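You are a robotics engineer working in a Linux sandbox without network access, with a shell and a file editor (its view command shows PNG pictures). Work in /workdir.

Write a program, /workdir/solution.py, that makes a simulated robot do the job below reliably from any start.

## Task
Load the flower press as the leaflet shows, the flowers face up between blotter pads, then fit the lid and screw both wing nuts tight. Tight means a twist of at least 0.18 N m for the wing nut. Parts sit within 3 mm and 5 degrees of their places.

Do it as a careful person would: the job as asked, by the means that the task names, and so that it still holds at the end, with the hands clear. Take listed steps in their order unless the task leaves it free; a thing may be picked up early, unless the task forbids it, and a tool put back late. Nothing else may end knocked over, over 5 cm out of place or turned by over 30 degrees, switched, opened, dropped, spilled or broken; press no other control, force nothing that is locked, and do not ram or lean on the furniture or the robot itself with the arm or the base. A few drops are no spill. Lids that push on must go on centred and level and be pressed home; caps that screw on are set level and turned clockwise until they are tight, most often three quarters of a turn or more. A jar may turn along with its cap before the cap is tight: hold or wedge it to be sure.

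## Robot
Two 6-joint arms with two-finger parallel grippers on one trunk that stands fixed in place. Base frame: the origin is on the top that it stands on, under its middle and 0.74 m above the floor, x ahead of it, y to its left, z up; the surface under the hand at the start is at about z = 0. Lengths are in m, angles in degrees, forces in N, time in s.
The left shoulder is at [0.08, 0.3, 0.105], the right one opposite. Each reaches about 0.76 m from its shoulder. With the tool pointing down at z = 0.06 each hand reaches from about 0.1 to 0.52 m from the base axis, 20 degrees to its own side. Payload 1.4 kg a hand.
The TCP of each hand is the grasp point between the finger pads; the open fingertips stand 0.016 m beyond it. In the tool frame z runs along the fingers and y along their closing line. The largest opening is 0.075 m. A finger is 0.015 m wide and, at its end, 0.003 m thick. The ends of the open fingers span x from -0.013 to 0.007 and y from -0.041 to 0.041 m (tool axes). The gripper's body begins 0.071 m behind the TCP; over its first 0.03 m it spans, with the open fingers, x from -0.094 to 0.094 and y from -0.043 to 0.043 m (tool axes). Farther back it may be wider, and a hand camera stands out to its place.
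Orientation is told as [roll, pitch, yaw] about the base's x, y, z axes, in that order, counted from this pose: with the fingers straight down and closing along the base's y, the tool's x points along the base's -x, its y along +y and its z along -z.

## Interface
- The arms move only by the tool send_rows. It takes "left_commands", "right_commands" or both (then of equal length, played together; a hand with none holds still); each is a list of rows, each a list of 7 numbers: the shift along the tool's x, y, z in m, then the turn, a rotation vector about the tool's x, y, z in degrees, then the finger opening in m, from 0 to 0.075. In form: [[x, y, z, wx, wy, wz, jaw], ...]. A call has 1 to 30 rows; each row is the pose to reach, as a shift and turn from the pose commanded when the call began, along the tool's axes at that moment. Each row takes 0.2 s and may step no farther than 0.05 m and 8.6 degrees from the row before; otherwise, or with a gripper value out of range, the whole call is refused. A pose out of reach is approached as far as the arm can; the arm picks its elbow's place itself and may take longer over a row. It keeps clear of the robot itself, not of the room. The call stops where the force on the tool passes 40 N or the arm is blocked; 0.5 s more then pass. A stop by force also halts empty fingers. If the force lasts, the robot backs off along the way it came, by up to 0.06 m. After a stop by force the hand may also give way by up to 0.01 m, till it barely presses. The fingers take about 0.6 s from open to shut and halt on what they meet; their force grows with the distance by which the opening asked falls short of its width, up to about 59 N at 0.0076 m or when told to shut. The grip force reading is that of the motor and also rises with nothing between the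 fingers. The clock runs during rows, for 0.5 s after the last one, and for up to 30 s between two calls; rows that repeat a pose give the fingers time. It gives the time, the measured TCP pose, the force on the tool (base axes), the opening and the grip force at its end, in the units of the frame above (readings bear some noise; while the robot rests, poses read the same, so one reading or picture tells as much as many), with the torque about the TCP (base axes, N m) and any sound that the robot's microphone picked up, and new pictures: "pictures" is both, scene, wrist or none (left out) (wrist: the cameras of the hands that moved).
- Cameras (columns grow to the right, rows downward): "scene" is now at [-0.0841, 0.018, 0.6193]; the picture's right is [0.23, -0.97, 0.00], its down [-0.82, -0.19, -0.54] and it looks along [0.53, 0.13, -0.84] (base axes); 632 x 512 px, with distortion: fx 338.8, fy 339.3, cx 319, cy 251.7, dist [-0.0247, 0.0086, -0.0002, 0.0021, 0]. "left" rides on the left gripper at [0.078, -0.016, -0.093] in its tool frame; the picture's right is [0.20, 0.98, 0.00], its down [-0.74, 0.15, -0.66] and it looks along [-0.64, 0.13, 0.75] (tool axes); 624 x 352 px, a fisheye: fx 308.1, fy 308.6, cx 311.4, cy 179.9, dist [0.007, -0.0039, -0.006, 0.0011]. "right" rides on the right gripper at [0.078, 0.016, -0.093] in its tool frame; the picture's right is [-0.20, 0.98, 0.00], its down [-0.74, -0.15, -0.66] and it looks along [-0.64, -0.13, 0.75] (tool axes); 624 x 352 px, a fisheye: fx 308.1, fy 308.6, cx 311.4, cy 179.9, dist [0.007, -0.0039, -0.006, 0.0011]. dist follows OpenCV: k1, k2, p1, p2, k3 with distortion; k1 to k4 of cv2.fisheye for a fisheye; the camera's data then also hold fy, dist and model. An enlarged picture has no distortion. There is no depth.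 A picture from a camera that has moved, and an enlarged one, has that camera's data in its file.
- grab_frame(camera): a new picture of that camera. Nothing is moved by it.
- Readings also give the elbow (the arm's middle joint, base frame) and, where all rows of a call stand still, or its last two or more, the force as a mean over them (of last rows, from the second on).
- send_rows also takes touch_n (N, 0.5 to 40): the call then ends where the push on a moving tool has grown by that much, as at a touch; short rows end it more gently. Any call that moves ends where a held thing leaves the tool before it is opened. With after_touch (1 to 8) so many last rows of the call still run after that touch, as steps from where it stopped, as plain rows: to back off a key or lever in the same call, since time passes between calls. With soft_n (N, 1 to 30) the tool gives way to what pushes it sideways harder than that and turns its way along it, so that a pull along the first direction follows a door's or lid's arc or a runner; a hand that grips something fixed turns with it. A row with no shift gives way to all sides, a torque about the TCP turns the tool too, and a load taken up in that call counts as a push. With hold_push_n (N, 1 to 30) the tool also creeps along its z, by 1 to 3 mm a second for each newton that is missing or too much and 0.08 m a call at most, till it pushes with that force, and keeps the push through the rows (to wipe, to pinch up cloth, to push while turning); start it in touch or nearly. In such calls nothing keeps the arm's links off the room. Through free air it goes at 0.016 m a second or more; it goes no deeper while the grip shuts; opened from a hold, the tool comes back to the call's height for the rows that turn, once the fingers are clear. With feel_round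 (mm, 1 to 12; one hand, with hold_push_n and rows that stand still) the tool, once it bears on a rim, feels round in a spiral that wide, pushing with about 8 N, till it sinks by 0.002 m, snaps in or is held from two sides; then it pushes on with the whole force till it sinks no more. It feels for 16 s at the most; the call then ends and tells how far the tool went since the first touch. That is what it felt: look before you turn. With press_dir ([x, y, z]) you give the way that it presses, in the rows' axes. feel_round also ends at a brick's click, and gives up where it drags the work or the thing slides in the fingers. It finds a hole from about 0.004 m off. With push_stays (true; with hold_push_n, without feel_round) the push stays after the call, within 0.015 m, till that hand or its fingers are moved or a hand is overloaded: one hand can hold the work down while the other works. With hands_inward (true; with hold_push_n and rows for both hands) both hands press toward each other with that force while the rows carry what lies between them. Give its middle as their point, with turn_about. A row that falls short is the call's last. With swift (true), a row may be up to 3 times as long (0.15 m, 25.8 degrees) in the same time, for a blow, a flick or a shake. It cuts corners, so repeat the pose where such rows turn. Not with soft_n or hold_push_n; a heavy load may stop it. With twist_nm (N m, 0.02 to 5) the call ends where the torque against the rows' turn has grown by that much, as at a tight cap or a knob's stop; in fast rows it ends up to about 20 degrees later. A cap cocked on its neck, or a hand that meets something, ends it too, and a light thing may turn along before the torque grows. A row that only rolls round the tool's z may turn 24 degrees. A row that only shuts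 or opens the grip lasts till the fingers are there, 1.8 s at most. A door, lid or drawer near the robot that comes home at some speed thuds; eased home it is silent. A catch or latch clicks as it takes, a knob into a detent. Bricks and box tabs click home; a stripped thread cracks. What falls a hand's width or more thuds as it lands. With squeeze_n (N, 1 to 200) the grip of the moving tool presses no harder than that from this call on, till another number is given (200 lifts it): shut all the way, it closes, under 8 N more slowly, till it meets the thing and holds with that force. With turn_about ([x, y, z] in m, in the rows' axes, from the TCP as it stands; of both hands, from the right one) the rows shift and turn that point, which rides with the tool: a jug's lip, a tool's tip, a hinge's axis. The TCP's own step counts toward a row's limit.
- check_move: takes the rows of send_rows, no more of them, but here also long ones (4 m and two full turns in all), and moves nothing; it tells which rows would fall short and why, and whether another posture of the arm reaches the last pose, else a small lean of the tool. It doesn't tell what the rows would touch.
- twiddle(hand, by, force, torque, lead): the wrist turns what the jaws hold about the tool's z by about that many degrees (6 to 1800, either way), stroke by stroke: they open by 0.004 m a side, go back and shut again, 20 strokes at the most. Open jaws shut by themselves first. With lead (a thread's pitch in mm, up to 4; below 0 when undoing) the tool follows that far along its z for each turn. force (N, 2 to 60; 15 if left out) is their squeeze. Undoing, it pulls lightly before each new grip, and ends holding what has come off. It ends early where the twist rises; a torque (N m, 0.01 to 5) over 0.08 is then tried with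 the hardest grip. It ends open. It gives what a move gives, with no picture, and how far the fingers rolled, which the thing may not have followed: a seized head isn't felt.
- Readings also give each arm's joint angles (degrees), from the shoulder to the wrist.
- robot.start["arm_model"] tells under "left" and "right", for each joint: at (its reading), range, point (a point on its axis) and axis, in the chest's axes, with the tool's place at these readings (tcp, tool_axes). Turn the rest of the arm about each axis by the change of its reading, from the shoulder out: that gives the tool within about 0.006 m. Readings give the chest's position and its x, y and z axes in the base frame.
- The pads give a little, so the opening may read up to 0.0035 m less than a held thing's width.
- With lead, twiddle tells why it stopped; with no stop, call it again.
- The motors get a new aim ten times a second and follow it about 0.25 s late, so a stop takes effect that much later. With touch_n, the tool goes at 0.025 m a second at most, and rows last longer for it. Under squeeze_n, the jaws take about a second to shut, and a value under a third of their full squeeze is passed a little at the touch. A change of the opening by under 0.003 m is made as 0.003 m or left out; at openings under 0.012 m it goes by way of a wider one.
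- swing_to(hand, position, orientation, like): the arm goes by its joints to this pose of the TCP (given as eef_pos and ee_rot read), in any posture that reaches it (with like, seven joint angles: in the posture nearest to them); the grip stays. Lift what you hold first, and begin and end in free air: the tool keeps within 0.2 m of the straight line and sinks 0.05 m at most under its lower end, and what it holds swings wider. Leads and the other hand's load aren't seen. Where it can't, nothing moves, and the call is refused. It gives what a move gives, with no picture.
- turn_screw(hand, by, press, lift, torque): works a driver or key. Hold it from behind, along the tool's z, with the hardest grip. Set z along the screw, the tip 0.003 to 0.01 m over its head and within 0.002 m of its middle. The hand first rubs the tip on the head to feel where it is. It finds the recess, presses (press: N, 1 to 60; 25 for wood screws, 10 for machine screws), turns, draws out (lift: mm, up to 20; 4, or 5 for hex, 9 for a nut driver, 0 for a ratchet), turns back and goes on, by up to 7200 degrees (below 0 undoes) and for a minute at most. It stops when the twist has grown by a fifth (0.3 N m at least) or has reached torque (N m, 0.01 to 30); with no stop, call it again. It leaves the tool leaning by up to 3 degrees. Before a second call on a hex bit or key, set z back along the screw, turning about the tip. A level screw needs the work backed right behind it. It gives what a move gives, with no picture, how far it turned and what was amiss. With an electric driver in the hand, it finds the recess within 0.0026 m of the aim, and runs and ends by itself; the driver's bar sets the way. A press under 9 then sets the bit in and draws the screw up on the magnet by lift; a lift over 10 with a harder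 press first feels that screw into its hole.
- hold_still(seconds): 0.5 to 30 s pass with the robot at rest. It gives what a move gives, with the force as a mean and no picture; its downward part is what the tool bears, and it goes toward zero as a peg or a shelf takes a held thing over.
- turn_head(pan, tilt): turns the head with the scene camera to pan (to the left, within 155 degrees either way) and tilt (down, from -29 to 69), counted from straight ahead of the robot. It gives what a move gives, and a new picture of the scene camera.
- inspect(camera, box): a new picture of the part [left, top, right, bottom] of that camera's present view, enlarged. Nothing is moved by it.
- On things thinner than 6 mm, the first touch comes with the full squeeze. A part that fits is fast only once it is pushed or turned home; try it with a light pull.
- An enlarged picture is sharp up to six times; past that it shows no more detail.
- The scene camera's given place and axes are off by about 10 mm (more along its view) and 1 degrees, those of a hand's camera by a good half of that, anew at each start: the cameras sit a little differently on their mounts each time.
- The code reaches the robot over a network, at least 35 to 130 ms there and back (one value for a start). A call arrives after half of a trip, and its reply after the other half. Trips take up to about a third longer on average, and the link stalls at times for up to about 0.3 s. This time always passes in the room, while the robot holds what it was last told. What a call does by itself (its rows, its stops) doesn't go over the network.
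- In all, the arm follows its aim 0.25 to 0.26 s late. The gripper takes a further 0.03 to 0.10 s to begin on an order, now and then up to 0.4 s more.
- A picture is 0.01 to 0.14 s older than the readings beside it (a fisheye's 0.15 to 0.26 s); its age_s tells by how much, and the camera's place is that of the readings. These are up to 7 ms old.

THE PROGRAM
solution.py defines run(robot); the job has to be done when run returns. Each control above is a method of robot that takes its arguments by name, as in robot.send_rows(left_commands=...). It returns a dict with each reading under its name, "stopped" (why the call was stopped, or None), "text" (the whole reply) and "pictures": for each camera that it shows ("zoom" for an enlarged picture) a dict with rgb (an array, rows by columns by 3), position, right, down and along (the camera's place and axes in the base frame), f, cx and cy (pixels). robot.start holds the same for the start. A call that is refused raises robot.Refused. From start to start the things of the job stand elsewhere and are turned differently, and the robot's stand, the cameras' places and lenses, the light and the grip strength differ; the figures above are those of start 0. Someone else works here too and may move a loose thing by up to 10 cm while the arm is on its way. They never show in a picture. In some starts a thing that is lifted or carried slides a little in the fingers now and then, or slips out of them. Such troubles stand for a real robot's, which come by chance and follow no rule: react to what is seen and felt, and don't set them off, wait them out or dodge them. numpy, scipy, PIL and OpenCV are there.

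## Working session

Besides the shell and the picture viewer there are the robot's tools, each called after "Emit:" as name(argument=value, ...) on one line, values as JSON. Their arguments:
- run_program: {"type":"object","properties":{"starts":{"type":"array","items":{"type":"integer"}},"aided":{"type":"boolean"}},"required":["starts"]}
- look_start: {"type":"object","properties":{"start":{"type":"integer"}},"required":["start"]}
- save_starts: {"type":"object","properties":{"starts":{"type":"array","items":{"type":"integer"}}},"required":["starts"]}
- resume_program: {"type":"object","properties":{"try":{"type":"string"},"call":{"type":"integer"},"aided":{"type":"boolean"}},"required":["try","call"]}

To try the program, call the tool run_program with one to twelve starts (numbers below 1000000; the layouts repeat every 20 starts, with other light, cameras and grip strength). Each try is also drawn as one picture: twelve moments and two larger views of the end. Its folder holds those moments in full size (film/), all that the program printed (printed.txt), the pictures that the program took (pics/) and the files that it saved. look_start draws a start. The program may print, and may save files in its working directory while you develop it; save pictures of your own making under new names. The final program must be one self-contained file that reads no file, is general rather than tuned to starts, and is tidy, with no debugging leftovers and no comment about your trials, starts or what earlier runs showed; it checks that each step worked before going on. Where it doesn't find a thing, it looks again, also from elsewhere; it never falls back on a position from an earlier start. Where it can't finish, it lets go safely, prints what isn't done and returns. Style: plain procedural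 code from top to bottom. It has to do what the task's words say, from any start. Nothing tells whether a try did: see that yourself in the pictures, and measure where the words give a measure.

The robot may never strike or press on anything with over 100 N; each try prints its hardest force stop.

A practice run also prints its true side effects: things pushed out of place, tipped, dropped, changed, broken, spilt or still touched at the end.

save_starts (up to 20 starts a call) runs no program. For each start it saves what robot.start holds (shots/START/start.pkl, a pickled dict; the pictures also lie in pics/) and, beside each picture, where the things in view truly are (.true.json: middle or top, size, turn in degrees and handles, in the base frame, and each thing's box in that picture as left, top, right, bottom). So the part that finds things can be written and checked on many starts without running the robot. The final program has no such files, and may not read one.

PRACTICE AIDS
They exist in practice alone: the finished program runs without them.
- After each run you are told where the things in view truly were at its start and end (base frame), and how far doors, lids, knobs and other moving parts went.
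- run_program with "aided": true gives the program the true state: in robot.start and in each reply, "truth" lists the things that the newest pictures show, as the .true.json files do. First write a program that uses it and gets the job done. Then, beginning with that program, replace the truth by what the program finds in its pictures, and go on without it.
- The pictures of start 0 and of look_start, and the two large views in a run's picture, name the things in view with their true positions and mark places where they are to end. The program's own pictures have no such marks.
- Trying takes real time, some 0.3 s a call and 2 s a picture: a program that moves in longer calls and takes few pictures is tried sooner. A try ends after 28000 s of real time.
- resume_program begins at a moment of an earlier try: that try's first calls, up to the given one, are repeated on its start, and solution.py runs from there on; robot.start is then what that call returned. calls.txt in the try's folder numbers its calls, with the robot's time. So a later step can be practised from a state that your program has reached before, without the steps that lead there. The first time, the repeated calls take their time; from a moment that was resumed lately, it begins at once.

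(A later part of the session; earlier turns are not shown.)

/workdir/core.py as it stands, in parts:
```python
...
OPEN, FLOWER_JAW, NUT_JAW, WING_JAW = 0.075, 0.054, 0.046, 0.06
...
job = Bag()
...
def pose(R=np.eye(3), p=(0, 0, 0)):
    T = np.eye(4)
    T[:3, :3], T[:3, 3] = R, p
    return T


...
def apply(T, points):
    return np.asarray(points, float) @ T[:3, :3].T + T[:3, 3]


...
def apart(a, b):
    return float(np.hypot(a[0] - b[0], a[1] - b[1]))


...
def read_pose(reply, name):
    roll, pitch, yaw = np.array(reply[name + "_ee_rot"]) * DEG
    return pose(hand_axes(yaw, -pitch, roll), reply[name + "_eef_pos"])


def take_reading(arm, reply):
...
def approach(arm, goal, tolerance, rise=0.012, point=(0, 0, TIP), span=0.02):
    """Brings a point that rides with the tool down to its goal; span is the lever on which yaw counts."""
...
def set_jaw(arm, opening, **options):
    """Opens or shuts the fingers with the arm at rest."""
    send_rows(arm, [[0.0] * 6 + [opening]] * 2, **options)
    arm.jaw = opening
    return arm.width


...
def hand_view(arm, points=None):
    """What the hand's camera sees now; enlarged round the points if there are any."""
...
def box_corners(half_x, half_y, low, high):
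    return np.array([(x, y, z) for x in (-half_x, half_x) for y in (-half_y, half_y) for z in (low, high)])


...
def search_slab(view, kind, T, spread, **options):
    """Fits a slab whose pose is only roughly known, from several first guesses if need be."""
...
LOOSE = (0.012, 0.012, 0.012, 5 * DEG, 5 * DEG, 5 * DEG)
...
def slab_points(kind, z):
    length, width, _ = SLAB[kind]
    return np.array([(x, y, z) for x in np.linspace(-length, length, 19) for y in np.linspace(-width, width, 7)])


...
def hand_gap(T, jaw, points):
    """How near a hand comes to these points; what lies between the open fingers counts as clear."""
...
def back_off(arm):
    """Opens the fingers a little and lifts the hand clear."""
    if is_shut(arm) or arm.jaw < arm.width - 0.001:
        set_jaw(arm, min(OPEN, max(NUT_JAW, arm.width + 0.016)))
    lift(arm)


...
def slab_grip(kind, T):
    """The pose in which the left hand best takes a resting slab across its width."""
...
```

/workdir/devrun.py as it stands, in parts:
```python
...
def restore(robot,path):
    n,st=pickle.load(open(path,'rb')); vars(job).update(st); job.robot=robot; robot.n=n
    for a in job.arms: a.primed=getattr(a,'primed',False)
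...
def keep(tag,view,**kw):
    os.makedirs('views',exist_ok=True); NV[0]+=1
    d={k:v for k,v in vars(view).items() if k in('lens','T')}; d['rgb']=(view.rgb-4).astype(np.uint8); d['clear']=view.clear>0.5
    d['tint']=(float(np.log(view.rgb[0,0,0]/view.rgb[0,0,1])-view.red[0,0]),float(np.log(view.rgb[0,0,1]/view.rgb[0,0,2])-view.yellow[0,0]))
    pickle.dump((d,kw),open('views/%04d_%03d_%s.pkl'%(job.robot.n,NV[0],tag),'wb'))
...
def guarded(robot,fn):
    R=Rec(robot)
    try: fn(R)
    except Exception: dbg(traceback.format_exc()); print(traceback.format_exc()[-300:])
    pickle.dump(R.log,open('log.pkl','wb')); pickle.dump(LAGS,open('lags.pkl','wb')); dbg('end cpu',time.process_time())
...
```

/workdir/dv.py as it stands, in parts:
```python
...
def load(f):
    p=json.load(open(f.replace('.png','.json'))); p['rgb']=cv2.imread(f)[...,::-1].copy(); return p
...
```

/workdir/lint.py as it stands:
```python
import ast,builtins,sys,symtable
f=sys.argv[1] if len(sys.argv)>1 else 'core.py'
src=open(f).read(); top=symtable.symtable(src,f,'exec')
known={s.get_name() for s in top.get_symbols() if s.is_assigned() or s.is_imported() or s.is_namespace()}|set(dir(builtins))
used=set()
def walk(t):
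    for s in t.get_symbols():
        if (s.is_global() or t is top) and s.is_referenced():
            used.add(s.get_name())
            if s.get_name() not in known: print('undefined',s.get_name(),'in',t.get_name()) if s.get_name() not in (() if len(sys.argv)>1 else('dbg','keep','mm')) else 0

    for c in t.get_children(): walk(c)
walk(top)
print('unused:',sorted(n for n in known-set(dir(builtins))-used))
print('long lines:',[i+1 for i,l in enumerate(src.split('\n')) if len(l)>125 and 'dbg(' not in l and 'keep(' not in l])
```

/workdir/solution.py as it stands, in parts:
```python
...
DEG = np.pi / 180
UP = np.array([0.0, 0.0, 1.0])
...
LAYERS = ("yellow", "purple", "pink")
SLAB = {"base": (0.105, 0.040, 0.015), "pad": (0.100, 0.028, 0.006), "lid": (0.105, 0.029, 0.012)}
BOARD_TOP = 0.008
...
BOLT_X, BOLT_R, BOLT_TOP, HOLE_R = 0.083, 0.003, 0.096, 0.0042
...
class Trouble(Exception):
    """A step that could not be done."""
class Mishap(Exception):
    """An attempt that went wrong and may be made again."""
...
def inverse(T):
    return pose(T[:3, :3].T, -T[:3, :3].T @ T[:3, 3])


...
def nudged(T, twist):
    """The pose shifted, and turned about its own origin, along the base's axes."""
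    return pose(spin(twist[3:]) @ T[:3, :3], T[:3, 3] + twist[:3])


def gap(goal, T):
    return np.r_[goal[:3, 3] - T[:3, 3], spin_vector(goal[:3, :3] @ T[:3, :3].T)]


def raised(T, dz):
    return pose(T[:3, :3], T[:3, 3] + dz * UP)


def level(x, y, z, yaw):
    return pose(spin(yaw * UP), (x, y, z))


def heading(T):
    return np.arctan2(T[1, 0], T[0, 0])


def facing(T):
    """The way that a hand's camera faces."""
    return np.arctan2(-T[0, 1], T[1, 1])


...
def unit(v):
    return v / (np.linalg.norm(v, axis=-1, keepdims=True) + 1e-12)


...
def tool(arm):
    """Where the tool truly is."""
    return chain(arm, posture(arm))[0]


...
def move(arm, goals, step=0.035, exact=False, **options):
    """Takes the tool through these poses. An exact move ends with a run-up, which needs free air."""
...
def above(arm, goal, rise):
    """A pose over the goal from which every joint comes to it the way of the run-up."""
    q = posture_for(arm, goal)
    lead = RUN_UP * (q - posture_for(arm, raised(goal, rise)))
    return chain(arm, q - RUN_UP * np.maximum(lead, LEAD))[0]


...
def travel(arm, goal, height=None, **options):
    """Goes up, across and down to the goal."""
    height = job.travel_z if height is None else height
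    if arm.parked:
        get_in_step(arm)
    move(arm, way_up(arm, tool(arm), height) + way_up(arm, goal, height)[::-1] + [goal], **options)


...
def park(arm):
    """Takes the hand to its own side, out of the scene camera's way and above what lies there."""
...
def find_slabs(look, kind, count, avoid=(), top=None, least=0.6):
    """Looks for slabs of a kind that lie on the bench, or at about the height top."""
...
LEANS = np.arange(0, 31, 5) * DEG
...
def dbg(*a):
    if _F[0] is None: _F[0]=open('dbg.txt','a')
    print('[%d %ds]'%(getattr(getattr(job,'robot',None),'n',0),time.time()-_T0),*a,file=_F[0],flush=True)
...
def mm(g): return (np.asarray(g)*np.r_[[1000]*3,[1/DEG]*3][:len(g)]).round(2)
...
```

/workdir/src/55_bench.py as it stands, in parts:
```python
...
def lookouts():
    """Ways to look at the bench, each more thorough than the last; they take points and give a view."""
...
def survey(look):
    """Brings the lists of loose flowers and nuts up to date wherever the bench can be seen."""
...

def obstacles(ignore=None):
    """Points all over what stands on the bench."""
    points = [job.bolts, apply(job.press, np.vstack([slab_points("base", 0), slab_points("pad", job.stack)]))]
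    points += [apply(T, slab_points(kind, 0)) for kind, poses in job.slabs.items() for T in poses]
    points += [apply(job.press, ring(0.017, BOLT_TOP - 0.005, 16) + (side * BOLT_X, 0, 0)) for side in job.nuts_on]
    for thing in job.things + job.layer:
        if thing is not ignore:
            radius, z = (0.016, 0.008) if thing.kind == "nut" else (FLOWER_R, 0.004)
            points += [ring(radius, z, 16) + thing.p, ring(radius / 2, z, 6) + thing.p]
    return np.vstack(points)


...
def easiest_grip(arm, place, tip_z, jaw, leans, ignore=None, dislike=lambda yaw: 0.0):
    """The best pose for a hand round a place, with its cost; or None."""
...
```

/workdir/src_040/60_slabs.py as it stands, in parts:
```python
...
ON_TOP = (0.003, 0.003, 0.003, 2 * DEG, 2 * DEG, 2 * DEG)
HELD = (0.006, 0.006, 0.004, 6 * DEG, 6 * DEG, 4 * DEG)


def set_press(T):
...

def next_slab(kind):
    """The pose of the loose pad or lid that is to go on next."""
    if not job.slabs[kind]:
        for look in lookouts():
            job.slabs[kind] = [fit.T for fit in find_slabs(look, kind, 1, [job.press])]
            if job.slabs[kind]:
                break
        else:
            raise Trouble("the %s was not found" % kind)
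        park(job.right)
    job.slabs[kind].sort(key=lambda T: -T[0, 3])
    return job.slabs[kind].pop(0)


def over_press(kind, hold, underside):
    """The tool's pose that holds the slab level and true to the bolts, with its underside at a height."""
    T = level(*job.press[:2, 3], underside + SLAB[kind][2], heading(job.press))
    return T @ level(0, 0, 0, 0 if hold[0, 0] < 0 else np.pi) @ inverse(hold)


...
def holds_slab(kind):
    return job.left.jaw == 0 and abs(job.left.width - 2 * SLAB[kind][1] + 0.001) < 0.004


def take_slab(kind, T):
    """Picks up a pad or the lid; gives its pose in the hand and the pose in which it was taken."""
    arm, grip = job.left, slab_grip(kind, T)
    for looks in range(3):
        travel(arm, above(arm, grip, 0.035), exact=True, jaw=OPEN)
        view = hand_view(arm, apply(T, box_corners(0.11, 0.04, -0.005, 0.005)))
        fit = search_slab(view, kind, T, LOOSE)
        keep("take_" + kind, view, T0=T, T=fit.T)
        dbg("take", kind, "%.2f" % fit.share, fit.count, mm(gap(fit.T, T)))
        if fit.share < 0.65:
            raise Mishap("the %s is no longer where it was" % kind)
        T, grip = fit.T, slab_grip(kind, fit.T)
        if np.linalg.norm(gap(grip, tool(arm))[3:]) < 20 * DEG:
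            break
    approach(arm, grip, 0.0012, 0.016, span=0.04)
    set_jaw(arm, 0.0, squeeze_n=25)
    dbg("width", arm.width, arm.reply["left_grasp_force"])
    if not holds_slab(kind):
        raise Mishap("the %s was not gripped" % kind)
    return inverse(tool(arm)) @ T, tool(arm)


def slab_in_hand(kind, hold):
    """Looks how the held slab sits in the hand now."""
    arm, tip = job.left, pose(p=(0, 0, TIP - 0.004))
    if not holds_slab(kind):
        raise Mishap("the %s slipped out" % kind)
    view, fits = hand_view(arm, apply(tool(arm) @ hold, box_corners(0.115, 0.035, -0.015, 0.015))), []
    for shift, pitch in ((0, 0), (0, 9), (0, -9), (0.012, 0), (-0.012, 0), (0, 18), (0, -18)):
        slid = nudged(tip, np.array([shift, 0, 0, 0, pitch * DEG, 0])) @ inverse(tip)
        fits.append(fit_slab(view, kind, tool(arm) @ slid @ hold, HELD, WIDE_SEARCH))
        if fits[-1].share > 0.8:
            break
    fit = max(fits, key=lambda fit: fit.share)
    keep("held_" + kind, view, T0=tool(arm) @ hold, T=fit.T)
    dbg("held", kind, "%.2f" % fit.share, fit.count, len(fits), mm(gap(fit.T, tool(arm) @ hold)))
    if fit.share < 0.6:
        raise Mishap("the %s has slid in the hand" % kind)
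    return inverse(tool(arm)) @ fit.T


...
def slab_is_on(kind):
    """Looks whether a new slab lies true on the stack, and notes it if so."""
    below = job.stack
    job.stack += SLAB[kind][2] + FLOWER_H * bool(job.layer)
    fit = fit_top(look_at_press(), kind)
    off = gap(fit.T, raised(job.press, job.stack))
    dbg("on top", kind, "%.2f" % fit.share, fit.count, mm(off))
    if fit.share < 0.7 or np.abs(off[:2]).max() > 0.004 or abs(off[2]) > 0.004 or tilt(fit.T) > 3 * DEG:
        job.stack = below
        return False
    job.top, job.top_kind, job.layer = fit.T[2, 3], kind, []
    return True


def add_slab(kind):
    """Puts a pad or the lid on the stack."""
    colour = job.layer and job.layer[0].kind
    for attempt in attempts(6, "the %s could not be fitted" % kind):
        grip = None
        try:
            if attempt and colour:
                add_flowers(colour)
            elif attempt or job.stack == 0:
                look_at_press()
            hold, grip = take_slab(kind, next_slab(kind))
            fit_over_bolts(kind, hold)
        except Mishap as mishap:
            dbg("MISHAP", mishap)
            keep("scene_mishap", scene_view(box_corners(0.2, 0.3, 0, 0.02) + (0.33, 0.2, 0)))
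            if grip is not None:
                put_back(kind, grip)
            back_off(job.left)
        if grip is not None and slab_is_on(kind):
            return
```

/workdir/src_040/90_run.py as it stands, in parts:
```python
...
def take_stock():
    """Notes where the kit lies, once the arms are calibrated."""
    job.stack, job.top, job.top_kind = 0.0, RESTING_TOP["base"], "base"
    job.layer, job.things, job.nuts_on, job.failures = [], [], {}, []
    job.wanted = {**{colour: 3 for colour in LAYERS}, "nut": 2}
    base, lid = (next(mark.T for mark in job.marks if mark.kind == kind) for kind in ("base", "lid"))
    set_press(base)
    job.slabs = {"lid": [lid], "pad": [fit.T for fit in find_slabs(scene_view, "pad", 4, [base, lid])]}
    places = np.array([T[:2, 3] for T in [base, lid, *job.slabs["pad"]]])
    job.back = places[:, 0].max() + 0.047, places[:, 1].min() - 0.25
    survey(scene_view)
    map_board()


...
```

View /workdir/tmp/b.png

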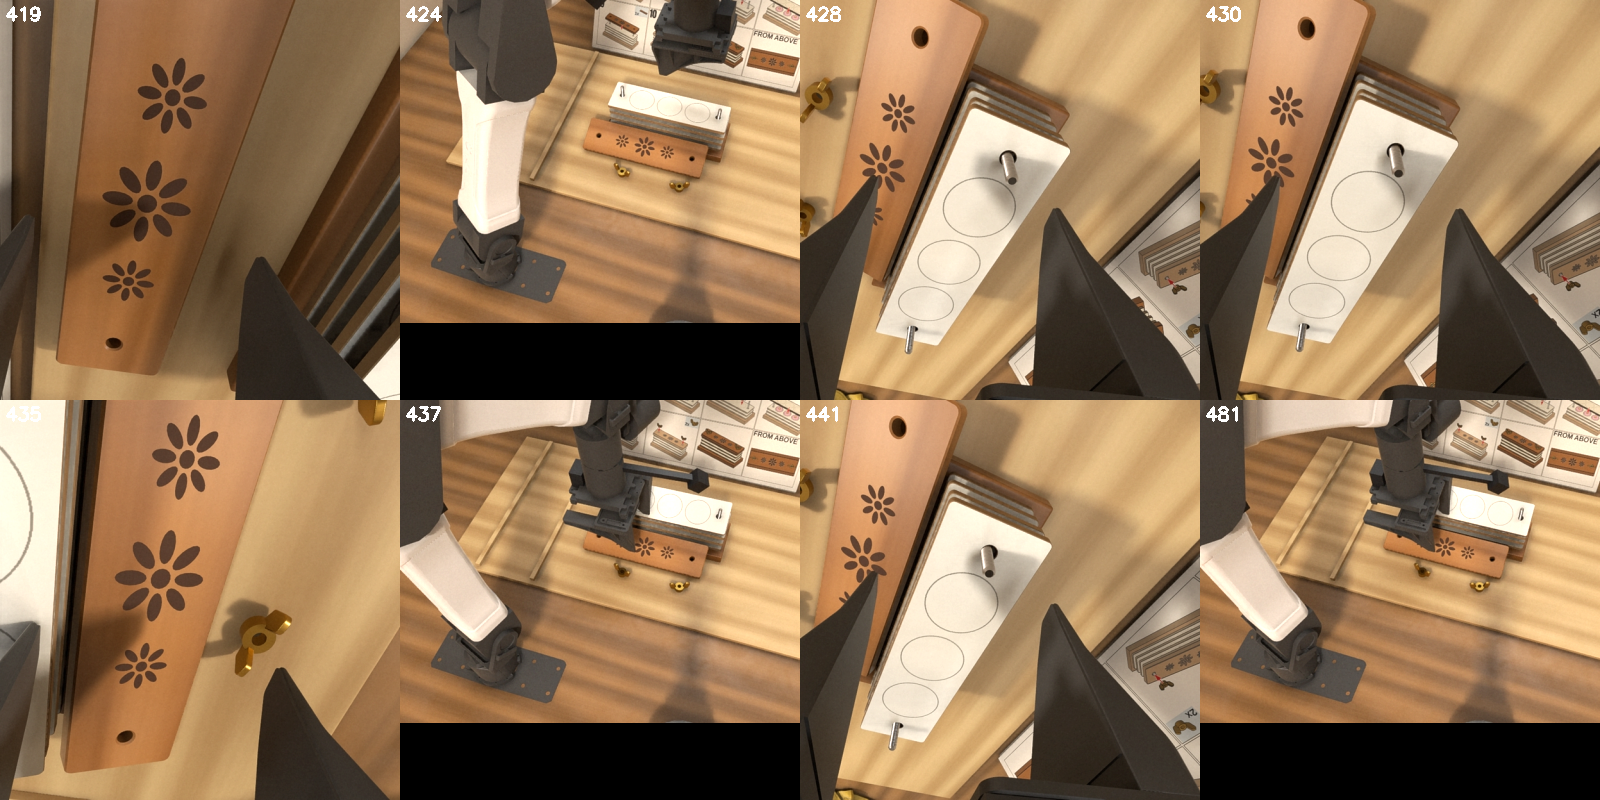

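View /workdir/tmp/a.png

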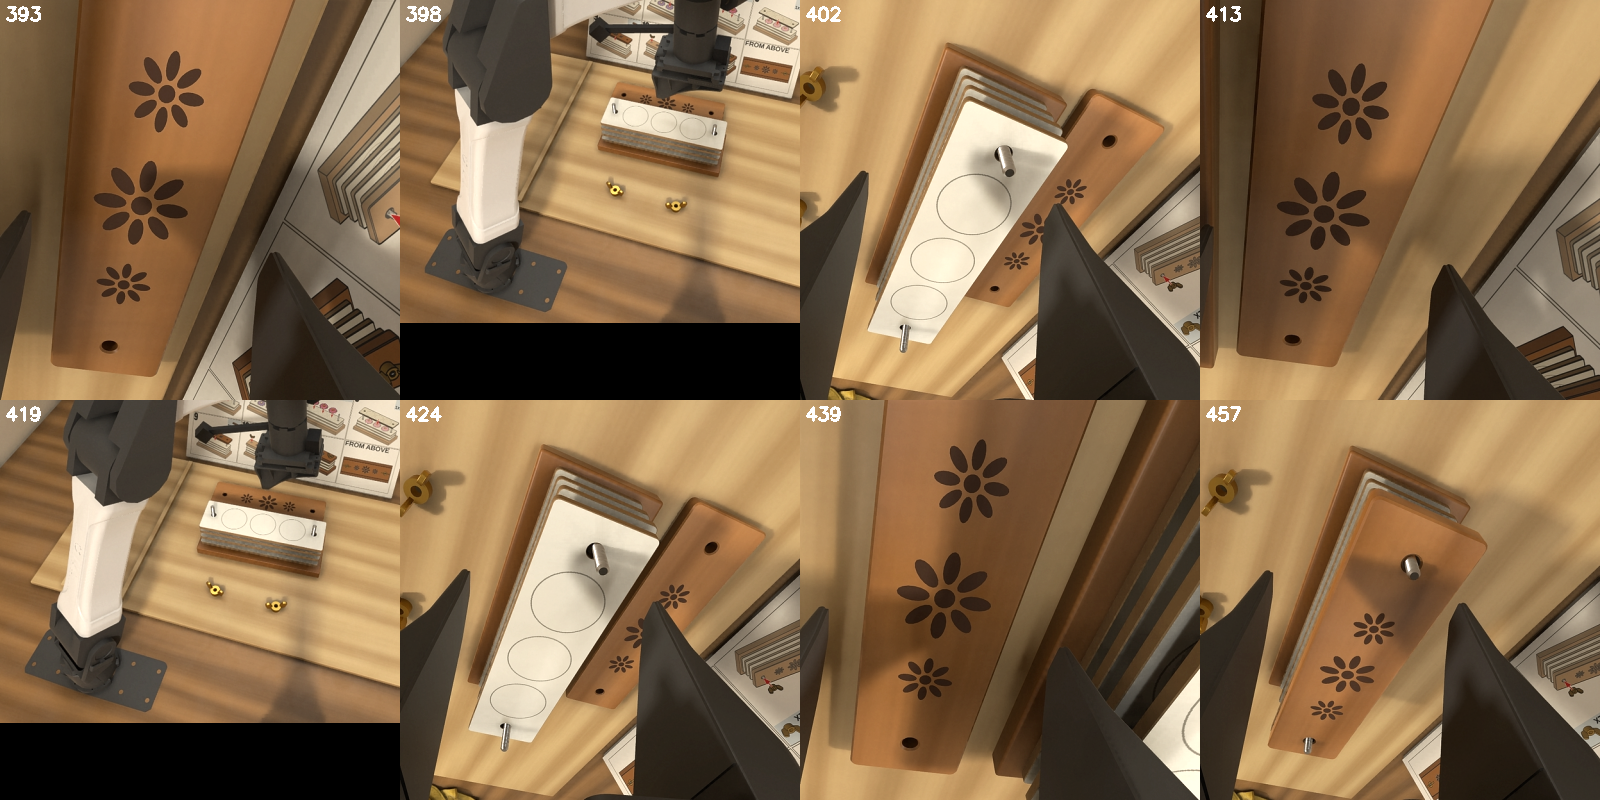

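```bash
cd /workdir; cat > tmp/pg.py <<'E'
import sys; sys.path.insert(0,"/workdir")
from devrun import *
for run in sorted(glob.glob('runs/04[01]_start*')):
    out=[]
    cks=sorted((pickle.load(open(f,'rb')) for f in glob.glob(run+'/ck_*.pkl') if 'nut' not in f),key=lambda c:c[0])
    for f in sorted(glob.glob(run+'/views/*take_*.pkl')):
        n=int(f.split('/')[-1][:4]); kind=f[-7:-4]
        d,kw=pickle.load(open(f,'rb')); T=kw['T']
        st=[c for c in cks if c[0]<=n][-1][1]; vars(job).update(st)
        job.slabs={k:[P for P in v if apart(P[:3,3],T[:3,3])>0.03] for k,v in st['slabs'].items()}
        core.dbg=lambda *a:None
        try: g=slab_grip(kind,T)
        except Mishap: out.append('x'); continue
        pts=np.vstack([job.bolts, apply(job.press, np.vstack([slab_points("base", 0), slab_points("pad", job.stack)]))])
        out.append('%s%.0f'%(kind[0],1000*hand_gap(g,OPEN,pts)))
    print(run[5:],' '.join(out))
E
python3 tmp/pg.py; for r in 040_start43 040_start45; do grep -n "left the tool" -A14 runs/$r/dbg.txt | grep -v glide | grep -B1 -A8 "on top" | head -14 | cut -c1-150; done
```

```text
040_start40 p60 p59 p43 p63 l16
040_start41 p61 p59 p44 p64 l16
040_start42 p59 p59 p44 p45 l17
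040_start43 p60 p59 p44 p64 l16
040_start44 p61
040_start45 p60 p59 p44 p65 p60 l16
040_start46 p78 p67 p62 p63 l24
040_start47 p78 p61 p55 p73 l6
040_start48 p59 p59 p45 p63 l18
040_start49 p60 p59 p45 p63 l18
040_start50 p60 p59 p46 p62 l16
040_start51 p59 p60 p44 p58 l18
041_start52 p59 p59 p45 p66 l16
041_start53 p61 p59 p45 p61 l18
041_start54 p60 p59 p45 p64 l16
041_start55 p60 p59 p45 p63 l17
041_start56 p61 p59 p45 p63 l16
041_start57 p60 p59 p44 p64 l4
041_start58 p60 p59 p45 p45 l16 l-18 l-18 l-17 l-17 l-17
041_start59 p58 p59 p44 p62 l15 l-5 l-6
041_start61 p60 p59 p46 p63 l17
041_start64 p61 p59 p45 p62 l5
041_start66 p78 p67 p62 p61 l24
041_start70 p59 p59 p45 p64 l17
331-[439 1110s] press 1.00 58 [ 0.08  0.1   0.26 -0.03  0.   -0.  ]
332-[439 1110s] on top lid 0.96 134 [-0.45 -0.12  0.26 -0.   -0.11 -0.  ]
333-[439 1110s] CHECKPOINT lid63
334-[441 1113s] press 1.00 58 [ 0.04 -0.19  0.28 -0.04  0.    0.01]
335-[441 1113s] lid 0.95 [-0.47  0.15  0.53  0.07  0.03 -0.01] slope -0.20
336-[441 1113s] SCREW 1 89.3
337-[444 1122s] nut 0.95 0.97 [ 1.75  3.13 -0.32  0.67  0.7  69.45] [220.75 164.13   7.68] yaw 69
338-[444 1122s] nut 0.94 0.98 [-0.1  -0.26 -0.03  0.04  0.28 -0.28] [220.64 163.86   7.97] yaw 69
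339-[447 1129s] nut 0.97 1.00 [-0.87 -0.99  0.22 -0.12  0.54 69.81] [222.77 163.87   8.22] yaw 70
340-[447 1129s] nut 0.97 1.00 [-0.01 -0.14  0.02 -0.05  0.19 -0.03] [222.76 163.73   8.02] yaw 70
348-[438 1152s] press 1.00 58 [ 0.17  0.21  0.   -0.08  0.03  0.06]
349-[438 1152s] on top pad 0.27 48 [-2.67  0.17  2.05  1.49  0.07  0.37]
350-[440 1155s] press 0.95 59 [-0.12 -0.76 -0.02 -0.06 -0.06 -0.17]
351-[440 1155s] pad 1.00 94 [ 0.09 -0.17 -0.01 -0.36  0.21  0.04]
352-[440 1155s]   laid 0.95 0.80 False True [-48.36  -0.79] tilt 4
353-[440 1155s]   laid 0.93 0.72 False True [47.91  0.23] tilt 2
354-[440 1156s]   laid 0.95 0.90 False True [-0.64 -0.44] tilt 3
355-[440 1156s] CHECKPOINT pink_440
356-[443 1159s] grip cost 0.3 [ 0.01 -0.    8.5 ] tilt 0 yaw 91
357-[446 1166s] take pad 0.99 163 [-1.38 -1.1   0.83  0.22 -0.28 -0.1 ]
```

```bash
cd /workdir; rm -rf src_041; cp -r src src_041; cp solution.py tmp/solution_041.py; python3 - <<'E'
import re
p='src/55_bench.py'; s=open(p).read()
s=s.replace('''def obstacles(ignore=None):
    """Points all over what stands on the bench."""
    points = [job.bolts, apply(job.press, np.vstack([slab_points("base", 0), slab_points("pad", job.stack)]))]
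    points += [apply(T, slab_points(kind, 0)) for kind, poses in job.slabs.items() for T in poses]
''','''def press_points():
    return np.vstack([job.bolts, apply(job.press, np.vstack([slab_points("base", 0), slab_points("pad", job.stack)]))])


def obstacles(ignore=None):
    """Points all over what stands on the bench."""
    points = [press_points()]
    points += [apply(T, slab_points(kind, 0)) for kind, poses in job.slabs.items() for T in poses]
''')
open(p,'w').write(s)
p='src/60_slabs.py'; s=open(p).read()
a=s.index('def next_slab'); b=s.index('def over_press')
s=s[:a]+'''def next_slab(kind):
    """The pose of the loose pad or lid that is to go on next; one that has gone astray comes first."""
    known = job.slabs[kind]
    if len(known) < job.wanted[kind]:
        for look in lookouts():
            found = find_slabs(look, kind, 1, [job.press, *known])
            if found:
                survey(look)
                park(job.right)
                return found[0].T
        park(job.right)
    if not known:
        raise Trouble("the %s was not found" % kind)
    known.sort(key=lambda T: -T[0, 3])
    return known.pop(0)


'''+s[b:]
s=s.replace('job.wanted[kind]','job.slabs_left[kind]')
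s=s.replace('''def take_slab(kind, T):
    """Picks up a pad or the lid; gives its pose in the hand and the pose in which it was taken."""
    arm, grip = job.left, slab_grip(kind, T)
    for looks in range(3):
''','''def drag_clear(kind, T, grip):
    """Draws a slab away from the press with the fingertips on its top, till there is room for this grip.

    Gives the pose in which it is to be expected then.
    """
    arm, (x, y, _) = job.left, apply(inverse(job.press), T[:3, 3])
    away = unit(job.press[:3, :3] @ (x - np.clip(x, -BOLT_X, BOLT_X), y, 0))
    far = next((far for far in np.arange(0.01, 0.04, 0.005)
                if hand_gap(grip, OPEN, press_points() - far * away) > 0.01), 0.04)
    place = T[:3, 3] + 0.014 * (away @ T[:3, 1]) * T[:3, 1]
    touch = easiest_grip(arm, place, place[2], DRAG_JAW, LEANS[:4])
    if touch is None:
        raise Mishap("the %s lies out of reach" % kind)
    dbg("DRAG", away, far, place, "cost %.1f yaw %.0f" % (touch.cost, facing(touch.T) / DEG))
    travel(arm, above(arm, touch.T, 0.012), exact=True, jaw=DRAG_JAW)
    lying = level(*(T[:2, 3] + far * away[:2]), min(T[2, 3], BOARD_TOP + SLAB[kind][2]), heading(T))
    pressed = raised(touch.T, -DRAG_DEPTH)
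    move(arm, [pressed], 0.004)
    dbg("  pressed", mm(gap(touch.T, tool(arm))), arm.reply["left_contact_force"])
    move(arm, [nudged(pressed, np.r_[far * away + (lying[2, 3] - place[2]) * UP, 0, 0, 0])], 0.004)
    dbg("  dragged", mm(gap(touch.T, tool(arm))), arm.reply["left_contact_force"])
    move(arm, [raised(tool(arm), 0.025)], 0.008)
    return lying


def take_slab(kind, T):
    """Picks up a pad or the lid; gives its pose in the hand and the pose in which it was taken."""
    arm, grip = job.left, slab_grip(kind, T)
    if hand_gap(grip, OPEN, press_points()) < 0.002:
        T = drag_clear(kind, T, grip)
        grip = slab_grip(kind, T)
    for looks in range(3):
''')
s=s.replace('''HELD = (0.006, 0.006, 0.004, 6 * DEG, 6 * DEG, 4 * DEG)
''','''HELD = (0.006, 0.006, 0.004, 6 * DEG, 6 * DEG, 4 * DEG)
DRAG_JAW, DRAG_DEPTH = 0.013, 0.006
''')
s=s.replace('''    job.top, job.top_kind, job.layer = fit.T[2, 3], kind, []
    return True
''','''    job.top, job.top_kind, job.layer = fit.T[2, 3], kind, []
    job.slabs_left[kind] -= 1
    return True
''')
open(p,'w').write(s)
p='src/90_run.py'; s=open(p).read()
s=s.replace('''    job.wanted = {**{colour: 3 for colour in LAYERS}, "nut": 2}
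''','''    job.wanted, job.slabs_left = {**{colour: 3 for colour in LAYERS}, "nut": 2}, {"pad": 4, "lid": 1}
''')
open(p,'w').write(s)
E
cat src/30_cam.py | sed -n 1,138p | grep -n "def hand_view" -A32; grep -n "def scene_view" -A22 src/30_cam.py
```

```text
70:def hand_view(arm, points=None):
71-    """What the hand's camera sees now; enlarged round the points if there are any."""
72-    camera = tool(arm) @ arm.eye
73-    if points is not None:
74-        picture = job.robot.inspect(camera=arm.name, box=zoom_box(arm.lens, camera, points))["pictures"]["zoom"]
75-    else:
76-        picture = (arm.reply.get("pictures") or job.robot.grab_frame(camera=arm.name)["pictures"])[arm.name]
77-    view = make_view(picture, camera, arm.tint)
78-    for part in finger_parts(arm.width):
79-        hide(view, apply(tool(arm), part), 2 + round(picture["f"] / 300) if arm.tips else 18)
80-    return view
81-
82-
83-def zoom_box(lens, camera, points):
84-    pixels = project(Bag(lens=lens, T=camera), points)
85-    height, width = lens["size"]
86-    low, high = pixels.min(0).clip(0, [width - 20, height - 20]), pixels.max(0).clip(20, [width, height])
87-    return [int(low[0]), int(low[1]), int(high[0]), int(high[1])]
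88-
89-
90-def scene_view(points):
91-    """An enlarged picture from the scene camera that takes in these points."""
92-    camera = nudged(job.scene_given, job.scene_errors)
93-    picture = job.robot.inspect(camera="scene", box=zoom_box(job.scene_lens, camera, points))["pictures"]["zoom"]
94-    view = make_view(picture, camera, job.scene_tint)
95-    for arm in job.arms:
96-        T, places, _ = chain(arm, posture(arm))
97-        spine = [arm.points[0] * [1, 1, 0], *places[1:5], T[:3, 3] - 0.06 * T[:3, 2]]
98-        for a, b in zip(spine, spine[1:]):
99-            hide(view, np.vstack([box_corners(0.03, 0.03, -0.03, 0.03) + end for end in (a, b)]))
100-        for part in finger_parts(arm.width) + [box_corners(0.1, 0.045, -0.11, -0.07)]:
101-            hide(view, apply(T, part))
102-    return view
90:def scene_view(points):
91-    """An enlarged picture from the scene camera that takes in these points."""
92-    camera = nudged(job.scene_given, job.scene_errors)
93-    picture = job.robot.inspect(camera="scene", box=zoom_box(job.scene_lens, camera, points))["pictures"]["zoom"]
94-    view = make_view(picture, camera, job.scene_tint)
95-    for arm in job.arms:
96-        T, places, _ = chain(arm, posture(arm))
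97-        spine = [arm.points[0] * [1, 1, 0], *places[1:5], T[:3, 3] - 0.06 * T[:3, 2]]
98-        for a, b in zip(spine, spine[1:]):
99-            hide(view, np.vstack([box_corners(0.03, 0.03, -0.03, 0.03) + end for end in (a, b)]))
100-        for part in finger_parts(arm.width) + [box_corners(0.1, 0.045, -0.11, -0.07)]:
101-            hide(view, apply(T, part))
102-    return view
103-
104-
105-def box_corners(half_x, half_y, low, high):
106-    return np.array([(x, y, z) for x in (-half_x, half_x) for y in (-half_y, half_y) for z in (low, high)])
107-
108-
109-def ground_grid(centre, half_x, half_y, z, cell):
110-    xs, ys = np.arange(-half_x, half_x + 1e-9, cell), np.arange(-half_y, half_y + 1e-9, cell)
111-    return np.stack(np.broadcast_arrays(centre[0] + xs[:, None], centre[1] + ys[None], z), -1)
112-
```

```bash
cd /workdir; python3 - <<'E'
p='src/60_slabs.py'; s=open(p).read()
a=s.index('def drag_clear'); b=s.index('def slab_in_hand')
s=s[:a]+'''def is_cramped(grip):
    return hand_gap(grip, OPEN, press_points()) < 0.002


def drag_clear(kind, T, grip):
    """Draws a slab away from the press, with the fingertips on its top, till there is room for this grip.

    Gives the pose in which it should lie then.
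    """
    arm, (x, y, _) = job.left, apply(inverse(job.press), T[:3, 3])
    away = unit(job.press[:3, :3] @ (x - np.clip(x, -BOLT_X, BOLT_X), y, 0))
    way = away * next((far for far in np.arange(0.01, 0.04, 0.005)
                       if hand_gap(grip, OPEN, press_points() - far * away) > 0.01), 0.04)
    place = T[:3, 3] + 0.014 * (away @ T[:3, 1]) * T[:3, 1]
    top = np.clip(BOARD_TOP + SLAB[kind][2], place[2] - 0.005, place[2])
    touch = easiest_grip(arm, place, place[2], DRAG_JAW, LEANS[:4])
    if touch is None:
        raise Mishap("the %s lies out of reach" % kind)
    dbg("DRAG", mm(way), mm(place), "top %.1f cost %.1f yaw %.0f" % (top * 1000, touch.cost, facing(touch.T) / DEG))
    travel(arm, above(arm, touch.T, 0.012), exact=True, jaw=DRAG_JAW)
    pressed = raised(touch.T, -DRAG_DEPTH)
    move(arm, [pressed], 0.004)
    dbg("  pressed", mm(gap(touch.T, tool(arm))), arm.reply["left_contact_force"])
    move(arm, [pose(pressed[:3, :3], pressed[:3, 3] + way + (top - place[2]) * UP)], 0.004)
    dbg("  dragged", mm(gap(touch.T, tool(arm))), arm.reply["left_contact_force"])
    move(arm, [raised(tool(arm), 0.025)], 0.008)
    return level(*(T[:3, 3] + way)[:2], top, heading(T))


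def take_slab(kind, T):
    """Picks up a pad or the lid; gives its pose in the hand and the pose in which it was taken."""
    arm, grip = job.left, slab_grip(kind, T)
    for looks in range(3):
        if is_cramped(grip):
            T = drag_clear(kind, T, grip)
            grip = slab_grip(kind, T)
        travel(arm, above(arm, grip, 0.035), exact=True, jaw=OPEN)
        view = hand_view(arm, apply(T, box_corners(0.11, 0.04, -0.005, 0.005)))
        fit = search_slab(view, kind, T, LOOSE)
        keep("take_" + kind, view, T0=T, T=fit.T)
        dbg("take", kind, "%.2f" % fit.share, fit.count, mm(gap(fit.T, T)))
        if fit.share < 0.65:
            raise Mishap("the %s is no longer where it was" % kind)
        T, grip = fit.T, slab_grip(kind, fit.T)
        if np.linalg.norm(gap(grip, tool(arm))[3:]) < 20 * DEG and not is_cramped(grip):
            break
    approach(arm, grip, 0.0012, 0.016, span=0.04)
    set_jaw(arm, 0.0, squeeze_n=25)
    dbg("width", arm.width, arm.reply["left_grasp_force"])
    if not holds_slab(kind):
        raise Mishap("the %s was not gripped" % kind)
    return inverse(tool(arm)) @ T, tool(arm)


'''+s[b:]
open(p,'w').write(s)
E
./build.sh; python3 lint.py
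python3 - <<'E'
import sys; sys.path.insert(0,"/workdir")
from devrun import *
print([len(pickle.load(open(f,'rb'))[1]['slabs']['pad']) for f in sorted(glob.glob('runs/0[34]*/ck_cal.pkl'))])
E
cat > tmp/res_head.py <<'E'
from devrun import *
def resume(robot,ck,n):
    restore(robot,ck); robot.n=n
    if not hasattr(job,'slabs_left'):
        job.slabs_left={'pad':4-sum(job.stack>z for z in (0.003,0.018,0.033,0.048)),'lid':1}
def after_slip(robot):
    for arm in job.arms:
        take_reading(arm,robot.start); arm.command=read_pose(robot.start,arm.name); arm.in_step=False
    job.left.jaw=0; job.left.parked=False
E
cat > solution.py <<'E'
import sys; sys.path.insert(0,'/workdir'); sys.path.insert(0,'/workdir/tmp')
from res_head import *
def go(robot):
    resume(robot,'/workdir/runs/041_start58/ck_pad51.pkl',423); after_slip(robot); job.slabs['lid']=[]
    back_off(job.left)
    if not slab_is_on('lid'): add_slab('lid')
    dbg('DONE')
def run(robot): guarded(robot,go)
E
sed -n 420,426p runs/041_start58/calls.txt | cut -c1-200
```

```text
unused: ['run']
long lines: []
[4, 4, 4, 4, 4, 3, 4, 4, 4, 4, 4, 4, 4, 4, 3, 3, 4, 4, 4, 4, 4, 4, 4, 4, 4, 4, 4, 3, 4, 4, 4, 4, 4, 4, 3, 4, 3, 4, 4, 4, 4, 4, 4, 4, 4, 4, 4, 4, 3, 3, 4, 4, 4, 3, 4, 4]
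420 983.1 s send_rows
421 985.1 s send_rows
422 991.8 s send_rows
423 998.1 s send_rows
424 998.2 s inspect
425 999.4 s send_rows
426 1000.2 s swing_to
```

```bash
cd /workdir; python3 - <<'E'
p='src/60_slabs.py'; s=open(p).read()
s=s.replace('def next_slab(kind):','def next_slab(kind, astray):').replace('if len(known) < job.slabs_left[kind]:','if astray or not known:')
s=s.replace('    job.slabs_left[kind] -= 1\n','').replace('take_slab(kind, next_slab(kind))','take_slab(kind, next_slab(kind, attempt > 0))')
open(p,'w').write(s)
p='src/90_run.py'; s=open(p).read()
s=s.replace('''    job.wanted, job.slabs_left = {**{colour: 3 for colour in LAYERS}, "nut": 2}, {"pad": 4, "lid": 1}
''','''    job.wanted = {**{colour: 3 for colour in LAYERS}, "nut": 2}
''')
open(p,'w').write(s)
p='tmp/res_head.py'; s=open(p).read()
s=s.replace('''    if not hasattr(job,'slabs_left'):
        job.slabs_left={'pad':4-sum(job.stack>z for z in (0.003,0.018,0.033,0.048)),'lid':1}
''','')
open(p,'w').write(s)
E
./build.sh; python3 lint.py
```

```text
unused: ['run']
long lines: []
```

Emit:
resume_program(try="041_start58", call=423, aided=true)

```text
start 58: the program ran to its end; ended at 1135 s after 80 calls; force stops 0; side effects: none; picture: runs/042_start58/film.png
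truly, at the start (base frame, m): press base middle [0.377, 0.12, 0.052], turned -90.0 degrees; blotter pad middle [0.241, 0.36, 0.019], turned -90.0 degrees; yellow chrysanthemum head middle [0.404, -0.111, 0.013], turned 1.0 degrees; yellow chrysanthemum head middle [0.53, -0.13, 0.013], turned -9.0 degrees; yellow chrysanthemum head middle [0.457, -0.121, 0.013], turned -86.0 degrees; blotter pad middle [0.325, 0.36, 0.019], turned -90.0 degrees; purple aster head middle [0.322, -0.121, 0.013], turned -10.0 degrees; purple aster head middle [0.367, -0.045, 0.013], turned 8.0 degrees; purple aster head middle [0.456, -0.208, 0.013], turned -159.0 degrees; blotter pad middle [0.409, 0.36, 0.019], turned -90.0 degrees; pink daisy head middle [0.383, -0.234, 0.011], turned 10.0 degrees; pink daisy head middle [0.222, -0.004, 0.013], turned 138.0 degrees; pink daisy head middle [0.492, -0.068, 0.013], turned 180.0 degrees; blotter pad middle [0.493, 0.36, 0.019], turned -90.0 degrees; press lid middle [0.489, 0.12, 0.014], turned -90.0 degrees; wing nut middle [0.267, 0.17, 0.017], turned -110.0 degrees
truly, at the end (base frame, m): press base middle [0.377, 0.12, 0.052], turned -90.0 degrees; blotter pad middle [0.379, 0.12, 0.072], turned -90.0 degrees; yellow chrysanthemum head middle [0.377, 0.168, 0.034], turned -13.0 degrees; yellow chrysanthemum head middle [0.378, 0.12, 0.034], turned -1.0 degrees; yellow chrysanthemum head middle [0.378, 0.072, 0.034], turned -143.0 degrees; blotter pad middle [0.379, 0.12, 0.057], turned -90.0 degrees; purple aster head middle [0.378, 0.167, 0.049], turned 57.0 degrees; blotter pad middle [0.378, 0.12, 0.042], turned -90.0 degrees; pink daisy head middle [0.38, 0.071, 0.064], turned -75.0 degrees; blotter pad middle [0.377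, 0.12, 0.027], turned -90.0 degrees; press lid middle [0.316, 0.146, 0.023], turned 90.0 degrees; wing nut middle [0.267, 0.17, 0.017], turned -110.0 degrees; wing nut middle [0.267, 0.07, 0.017], turned -70.0 degrees; press board middle [0.367, 0.12, 0.008], turned -90.0 degrees; yellow t-shirt middle [0.329, -0.373, 0.032], its own corners (two of the hem, then the upper outer ends) [[0.325, -0.294, 0.001], [0.333, -0.366, 0.001], [0.231, -0.422, 0.001], [0.406, -0.318, 0.001]], the middle of its top edge [0.307, -0.457, 0.005], 20% lying open; press leaflet middle [0.642, 0.12, 0.133], turned -90.0 degrees
ile "/workdir/core.py", line 1747, in add_slab
    for attempt in attempts(6, "the %s could not be fitted" % kind):
                   ~~~~~~~~^^^^^^^^^^^^^^^^^^^^^^^^^^^^^^^^^^^^^^^^
  File "/workdir/core.py", line 1492, in attempts
    raise Trouble(what)
core.Trouble: the lid could not be fitted
```

```bash
cd /workdir; grep -v glide runs/042_start58/dbg.txt | cut -c1-170 | head -50; ls runs/042_start58/views | head -20
```

```text
[427 910s] press 0.40 23 [-0.29 -0.22  0.24 -0.05  0.01 -0.19]
[427 910s] press 0.95 54 [ 8.55 -0.34  0.06 -0.06 -0.12 -0.13]
[427 910s] on top lid 0.08 11 [-0.1  -1.26  0.44 -0.34  0.47  2.67]
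[430 913s] grip cost 11.4 [10.   -2.31  6.08] tilt 0 yaw 90
[430 913s] DRAG [-35.     0.25   0.  ] [305.36 143.34  25.21] top 20.2 cost 0.1 yaw -38
[432 922s]   pressed [ 0.34 -1.19 -1.78 -0.2   0.    0.08] [3.6, -2.2, 6.6]
[433 930s]   dragged [33.9  -0.57 11.09 -0.29 -0.01  0.18] [0.3, 0.1, -0.1]
[434 932s] grip cost 0.6 [-8.42 -0.    7.01] tilt 7 yaw -90
[436 936s] take lid 0.10 18 [ 6.73 -1.88 -1.07 -0.94 -4.89 -0.23]
[436 936s] MISHAP the lid is no longer where it was
[440 942s] press 0.91 53 [ 1.82 -0.07  0.01 -0.   -0.01 -0.02]
[443 945s] grip cost 8.1 [10.01 -2.28  6.1 ] tilt 0 yaw 89
[443 945s] DRAG [-30.     0.22   0.  ] [303.62 143.19  25.32] top 20.3 cost 0.1 yaw -33
[445 954s]   pressed [ 0.95 -0.54 -1.24 -0.4  -0.12  0.07] [1.6, -0.5, 5.4]
[446 962s]   dragged [28.87 -1.13  9.61 -0.26  0.12  0.07] [0.2, -0.1, 0.3]
[447 963s] grip cost 0.6 [-8.42 -0.    7.01] tilt 7 yaw -91
[449 968s] take lid 0.09 15 [ 3.82 -3.39 -2.6  -1.63 -1.33  1.07]
[449 968s] MISHAP the lid is no longer where it was
[453 974s] press 0.91 53 [-1.64 -0.45 -0.    0.    0.01 -0.11]
[456 977s] grip cost 8.9 [10.   -2.15  6.14] tilt 0 yaw 89
[456 977s] DRAG [-35.     0.32   0.  ] [302.95 143.25  25.13] top 20.1 cost 0.1 yaw -33
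[458 986s]   pressed [ 1.07 -1.08 -0.93 -0.4  -0.12  0.11] [-0.4, 0.6, 4.3]
[459 993s]   dragged [34.12 -0.88  9.53 -0.31  0.14  0.11] [0.5, -1.2, -0.7]
[460 995s] grip cost 0.6 [-8.42  0.    7.01] tilt 7 yaw -91
[462 999s] take lid 0.09 16 [ 5.13  0.88  2.66 -0.94  0.39  3.74]
[462 999s] MISHAP the lid is no longer where it was
[466 1005s] press 0.91 53 [-0.31  0.77 -0.01 -0.   -0.01  0.08]
[469 1007s] grip cost 9.3 [ 9.96 -1.9   6.25] tilt 0 yaw 90
[469 1007s] DRAG [-35.     0.27   0.  ] [302.6  143.43  24.31] top 20.0 cost 0.1 yaw -83
[471 1014s]   pressed [ 1.12 -1.67 -1.72 -0.47 -0.24  0.08] [1.2, -3.3, 6.1]
[472 1020s]   dragged [34.26 -0.42  9.37 -0.02  0.4   0.2 ] [0.1, 0.4, -0.7]
[473 1021s] grip cost 0.6 [-8.42  0.    7.01] tilt 7 yaw -90
[475 1025s] take lid 0.11 20 [ 9.78  2.92  5.89  0.44  2.53 -0.07]
[475 1025s] MISHAP the lid is no longer where it was
[479 1031s] press 0.91 53 [-0.31 -0.03 -0.    0.    0.01 -0.07]
[482 1034s] grip cost 9.3 [ 9.96 -1.92  6.24] tilt 0 yaw 90
[482 1034s] DRAG [-35.     0.32   0.  ] [302.39 143.36  24.3 ] top 20.0 cost 0.1 yaw -83
[484 1040s]   pressed [ 0.62 -1.05 -1.66 -0.31 -0.02  0.05] [0.8, -3.1, 6.2]
[485 1046s]   dragged [33.77 -0.28  9.31 -0.07  0.36  0.27] [0.3, 0.1, 0.8]
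[486 1047s] grip cost 0.6 [-8.42  0.    7.01] tilt 7 yaw -90
[488 1052s] take lid 0.09 16 [9.85 2.14 5.73 0.65 1.26 0.18]
[488 1052s] MISHAP the lid is no longer where it was
[492 1057s] press 0.91 53 [ 0.25 -0.02  0.    0.    0.01  0.1 ]
[495 1060s] grip cost 8.9 [ 9.97 -1.93  6.23] tilt 0 yaw 90
[495 1060s] DRAG [-35.     0.26   0.  ] [302.16 143.39  24.37] top 20.0 cost 0.1 yaw -83
[497 1067s]   pressed [ 0.21 -0.51 -1.97 -0.41 -0.04  0.03] [2.5, -2.7, 5.8]
[498 1073s]   dragged [33.42 -0.95 10.24 -0.32  0.19  0.24] [1.1, -0.9, -0.5]
[499 1075s] grip cost 0.6 [-8.42  0.    7.01] tilt 7 yaw -90
[501 1079s] take lid 0.10 18 [ 9.97  2.39  5.15  0.27  1.85 -0.1 ]
[501 1079s] MISHAP the lid is no longer where it was
0427_001_press.pkl
0430_002_survey.pkl
0436_003_take_lid.pkl
0437_004_scene_mishap.pkl
0440_005_press.pkl
0443_006_survey.pkl
0449_007_take_lid.pkl
0450_008_scene_mishap.pkl
0453_009_press.pkl
0456_010_survey.pkl
0462_011_take_lid.pkl
0463_012_scene_mishap.pkl
0466_013_press.pkl
0469_014_survey.pkl
0475_015_take_lid.pkl
0476_016_scene_mishap.pkl
0479_017_press.pkl
0482_018_survey.pkl
0488_019_take_lid.pkl
0489_020_scene_mishap.pkl
```

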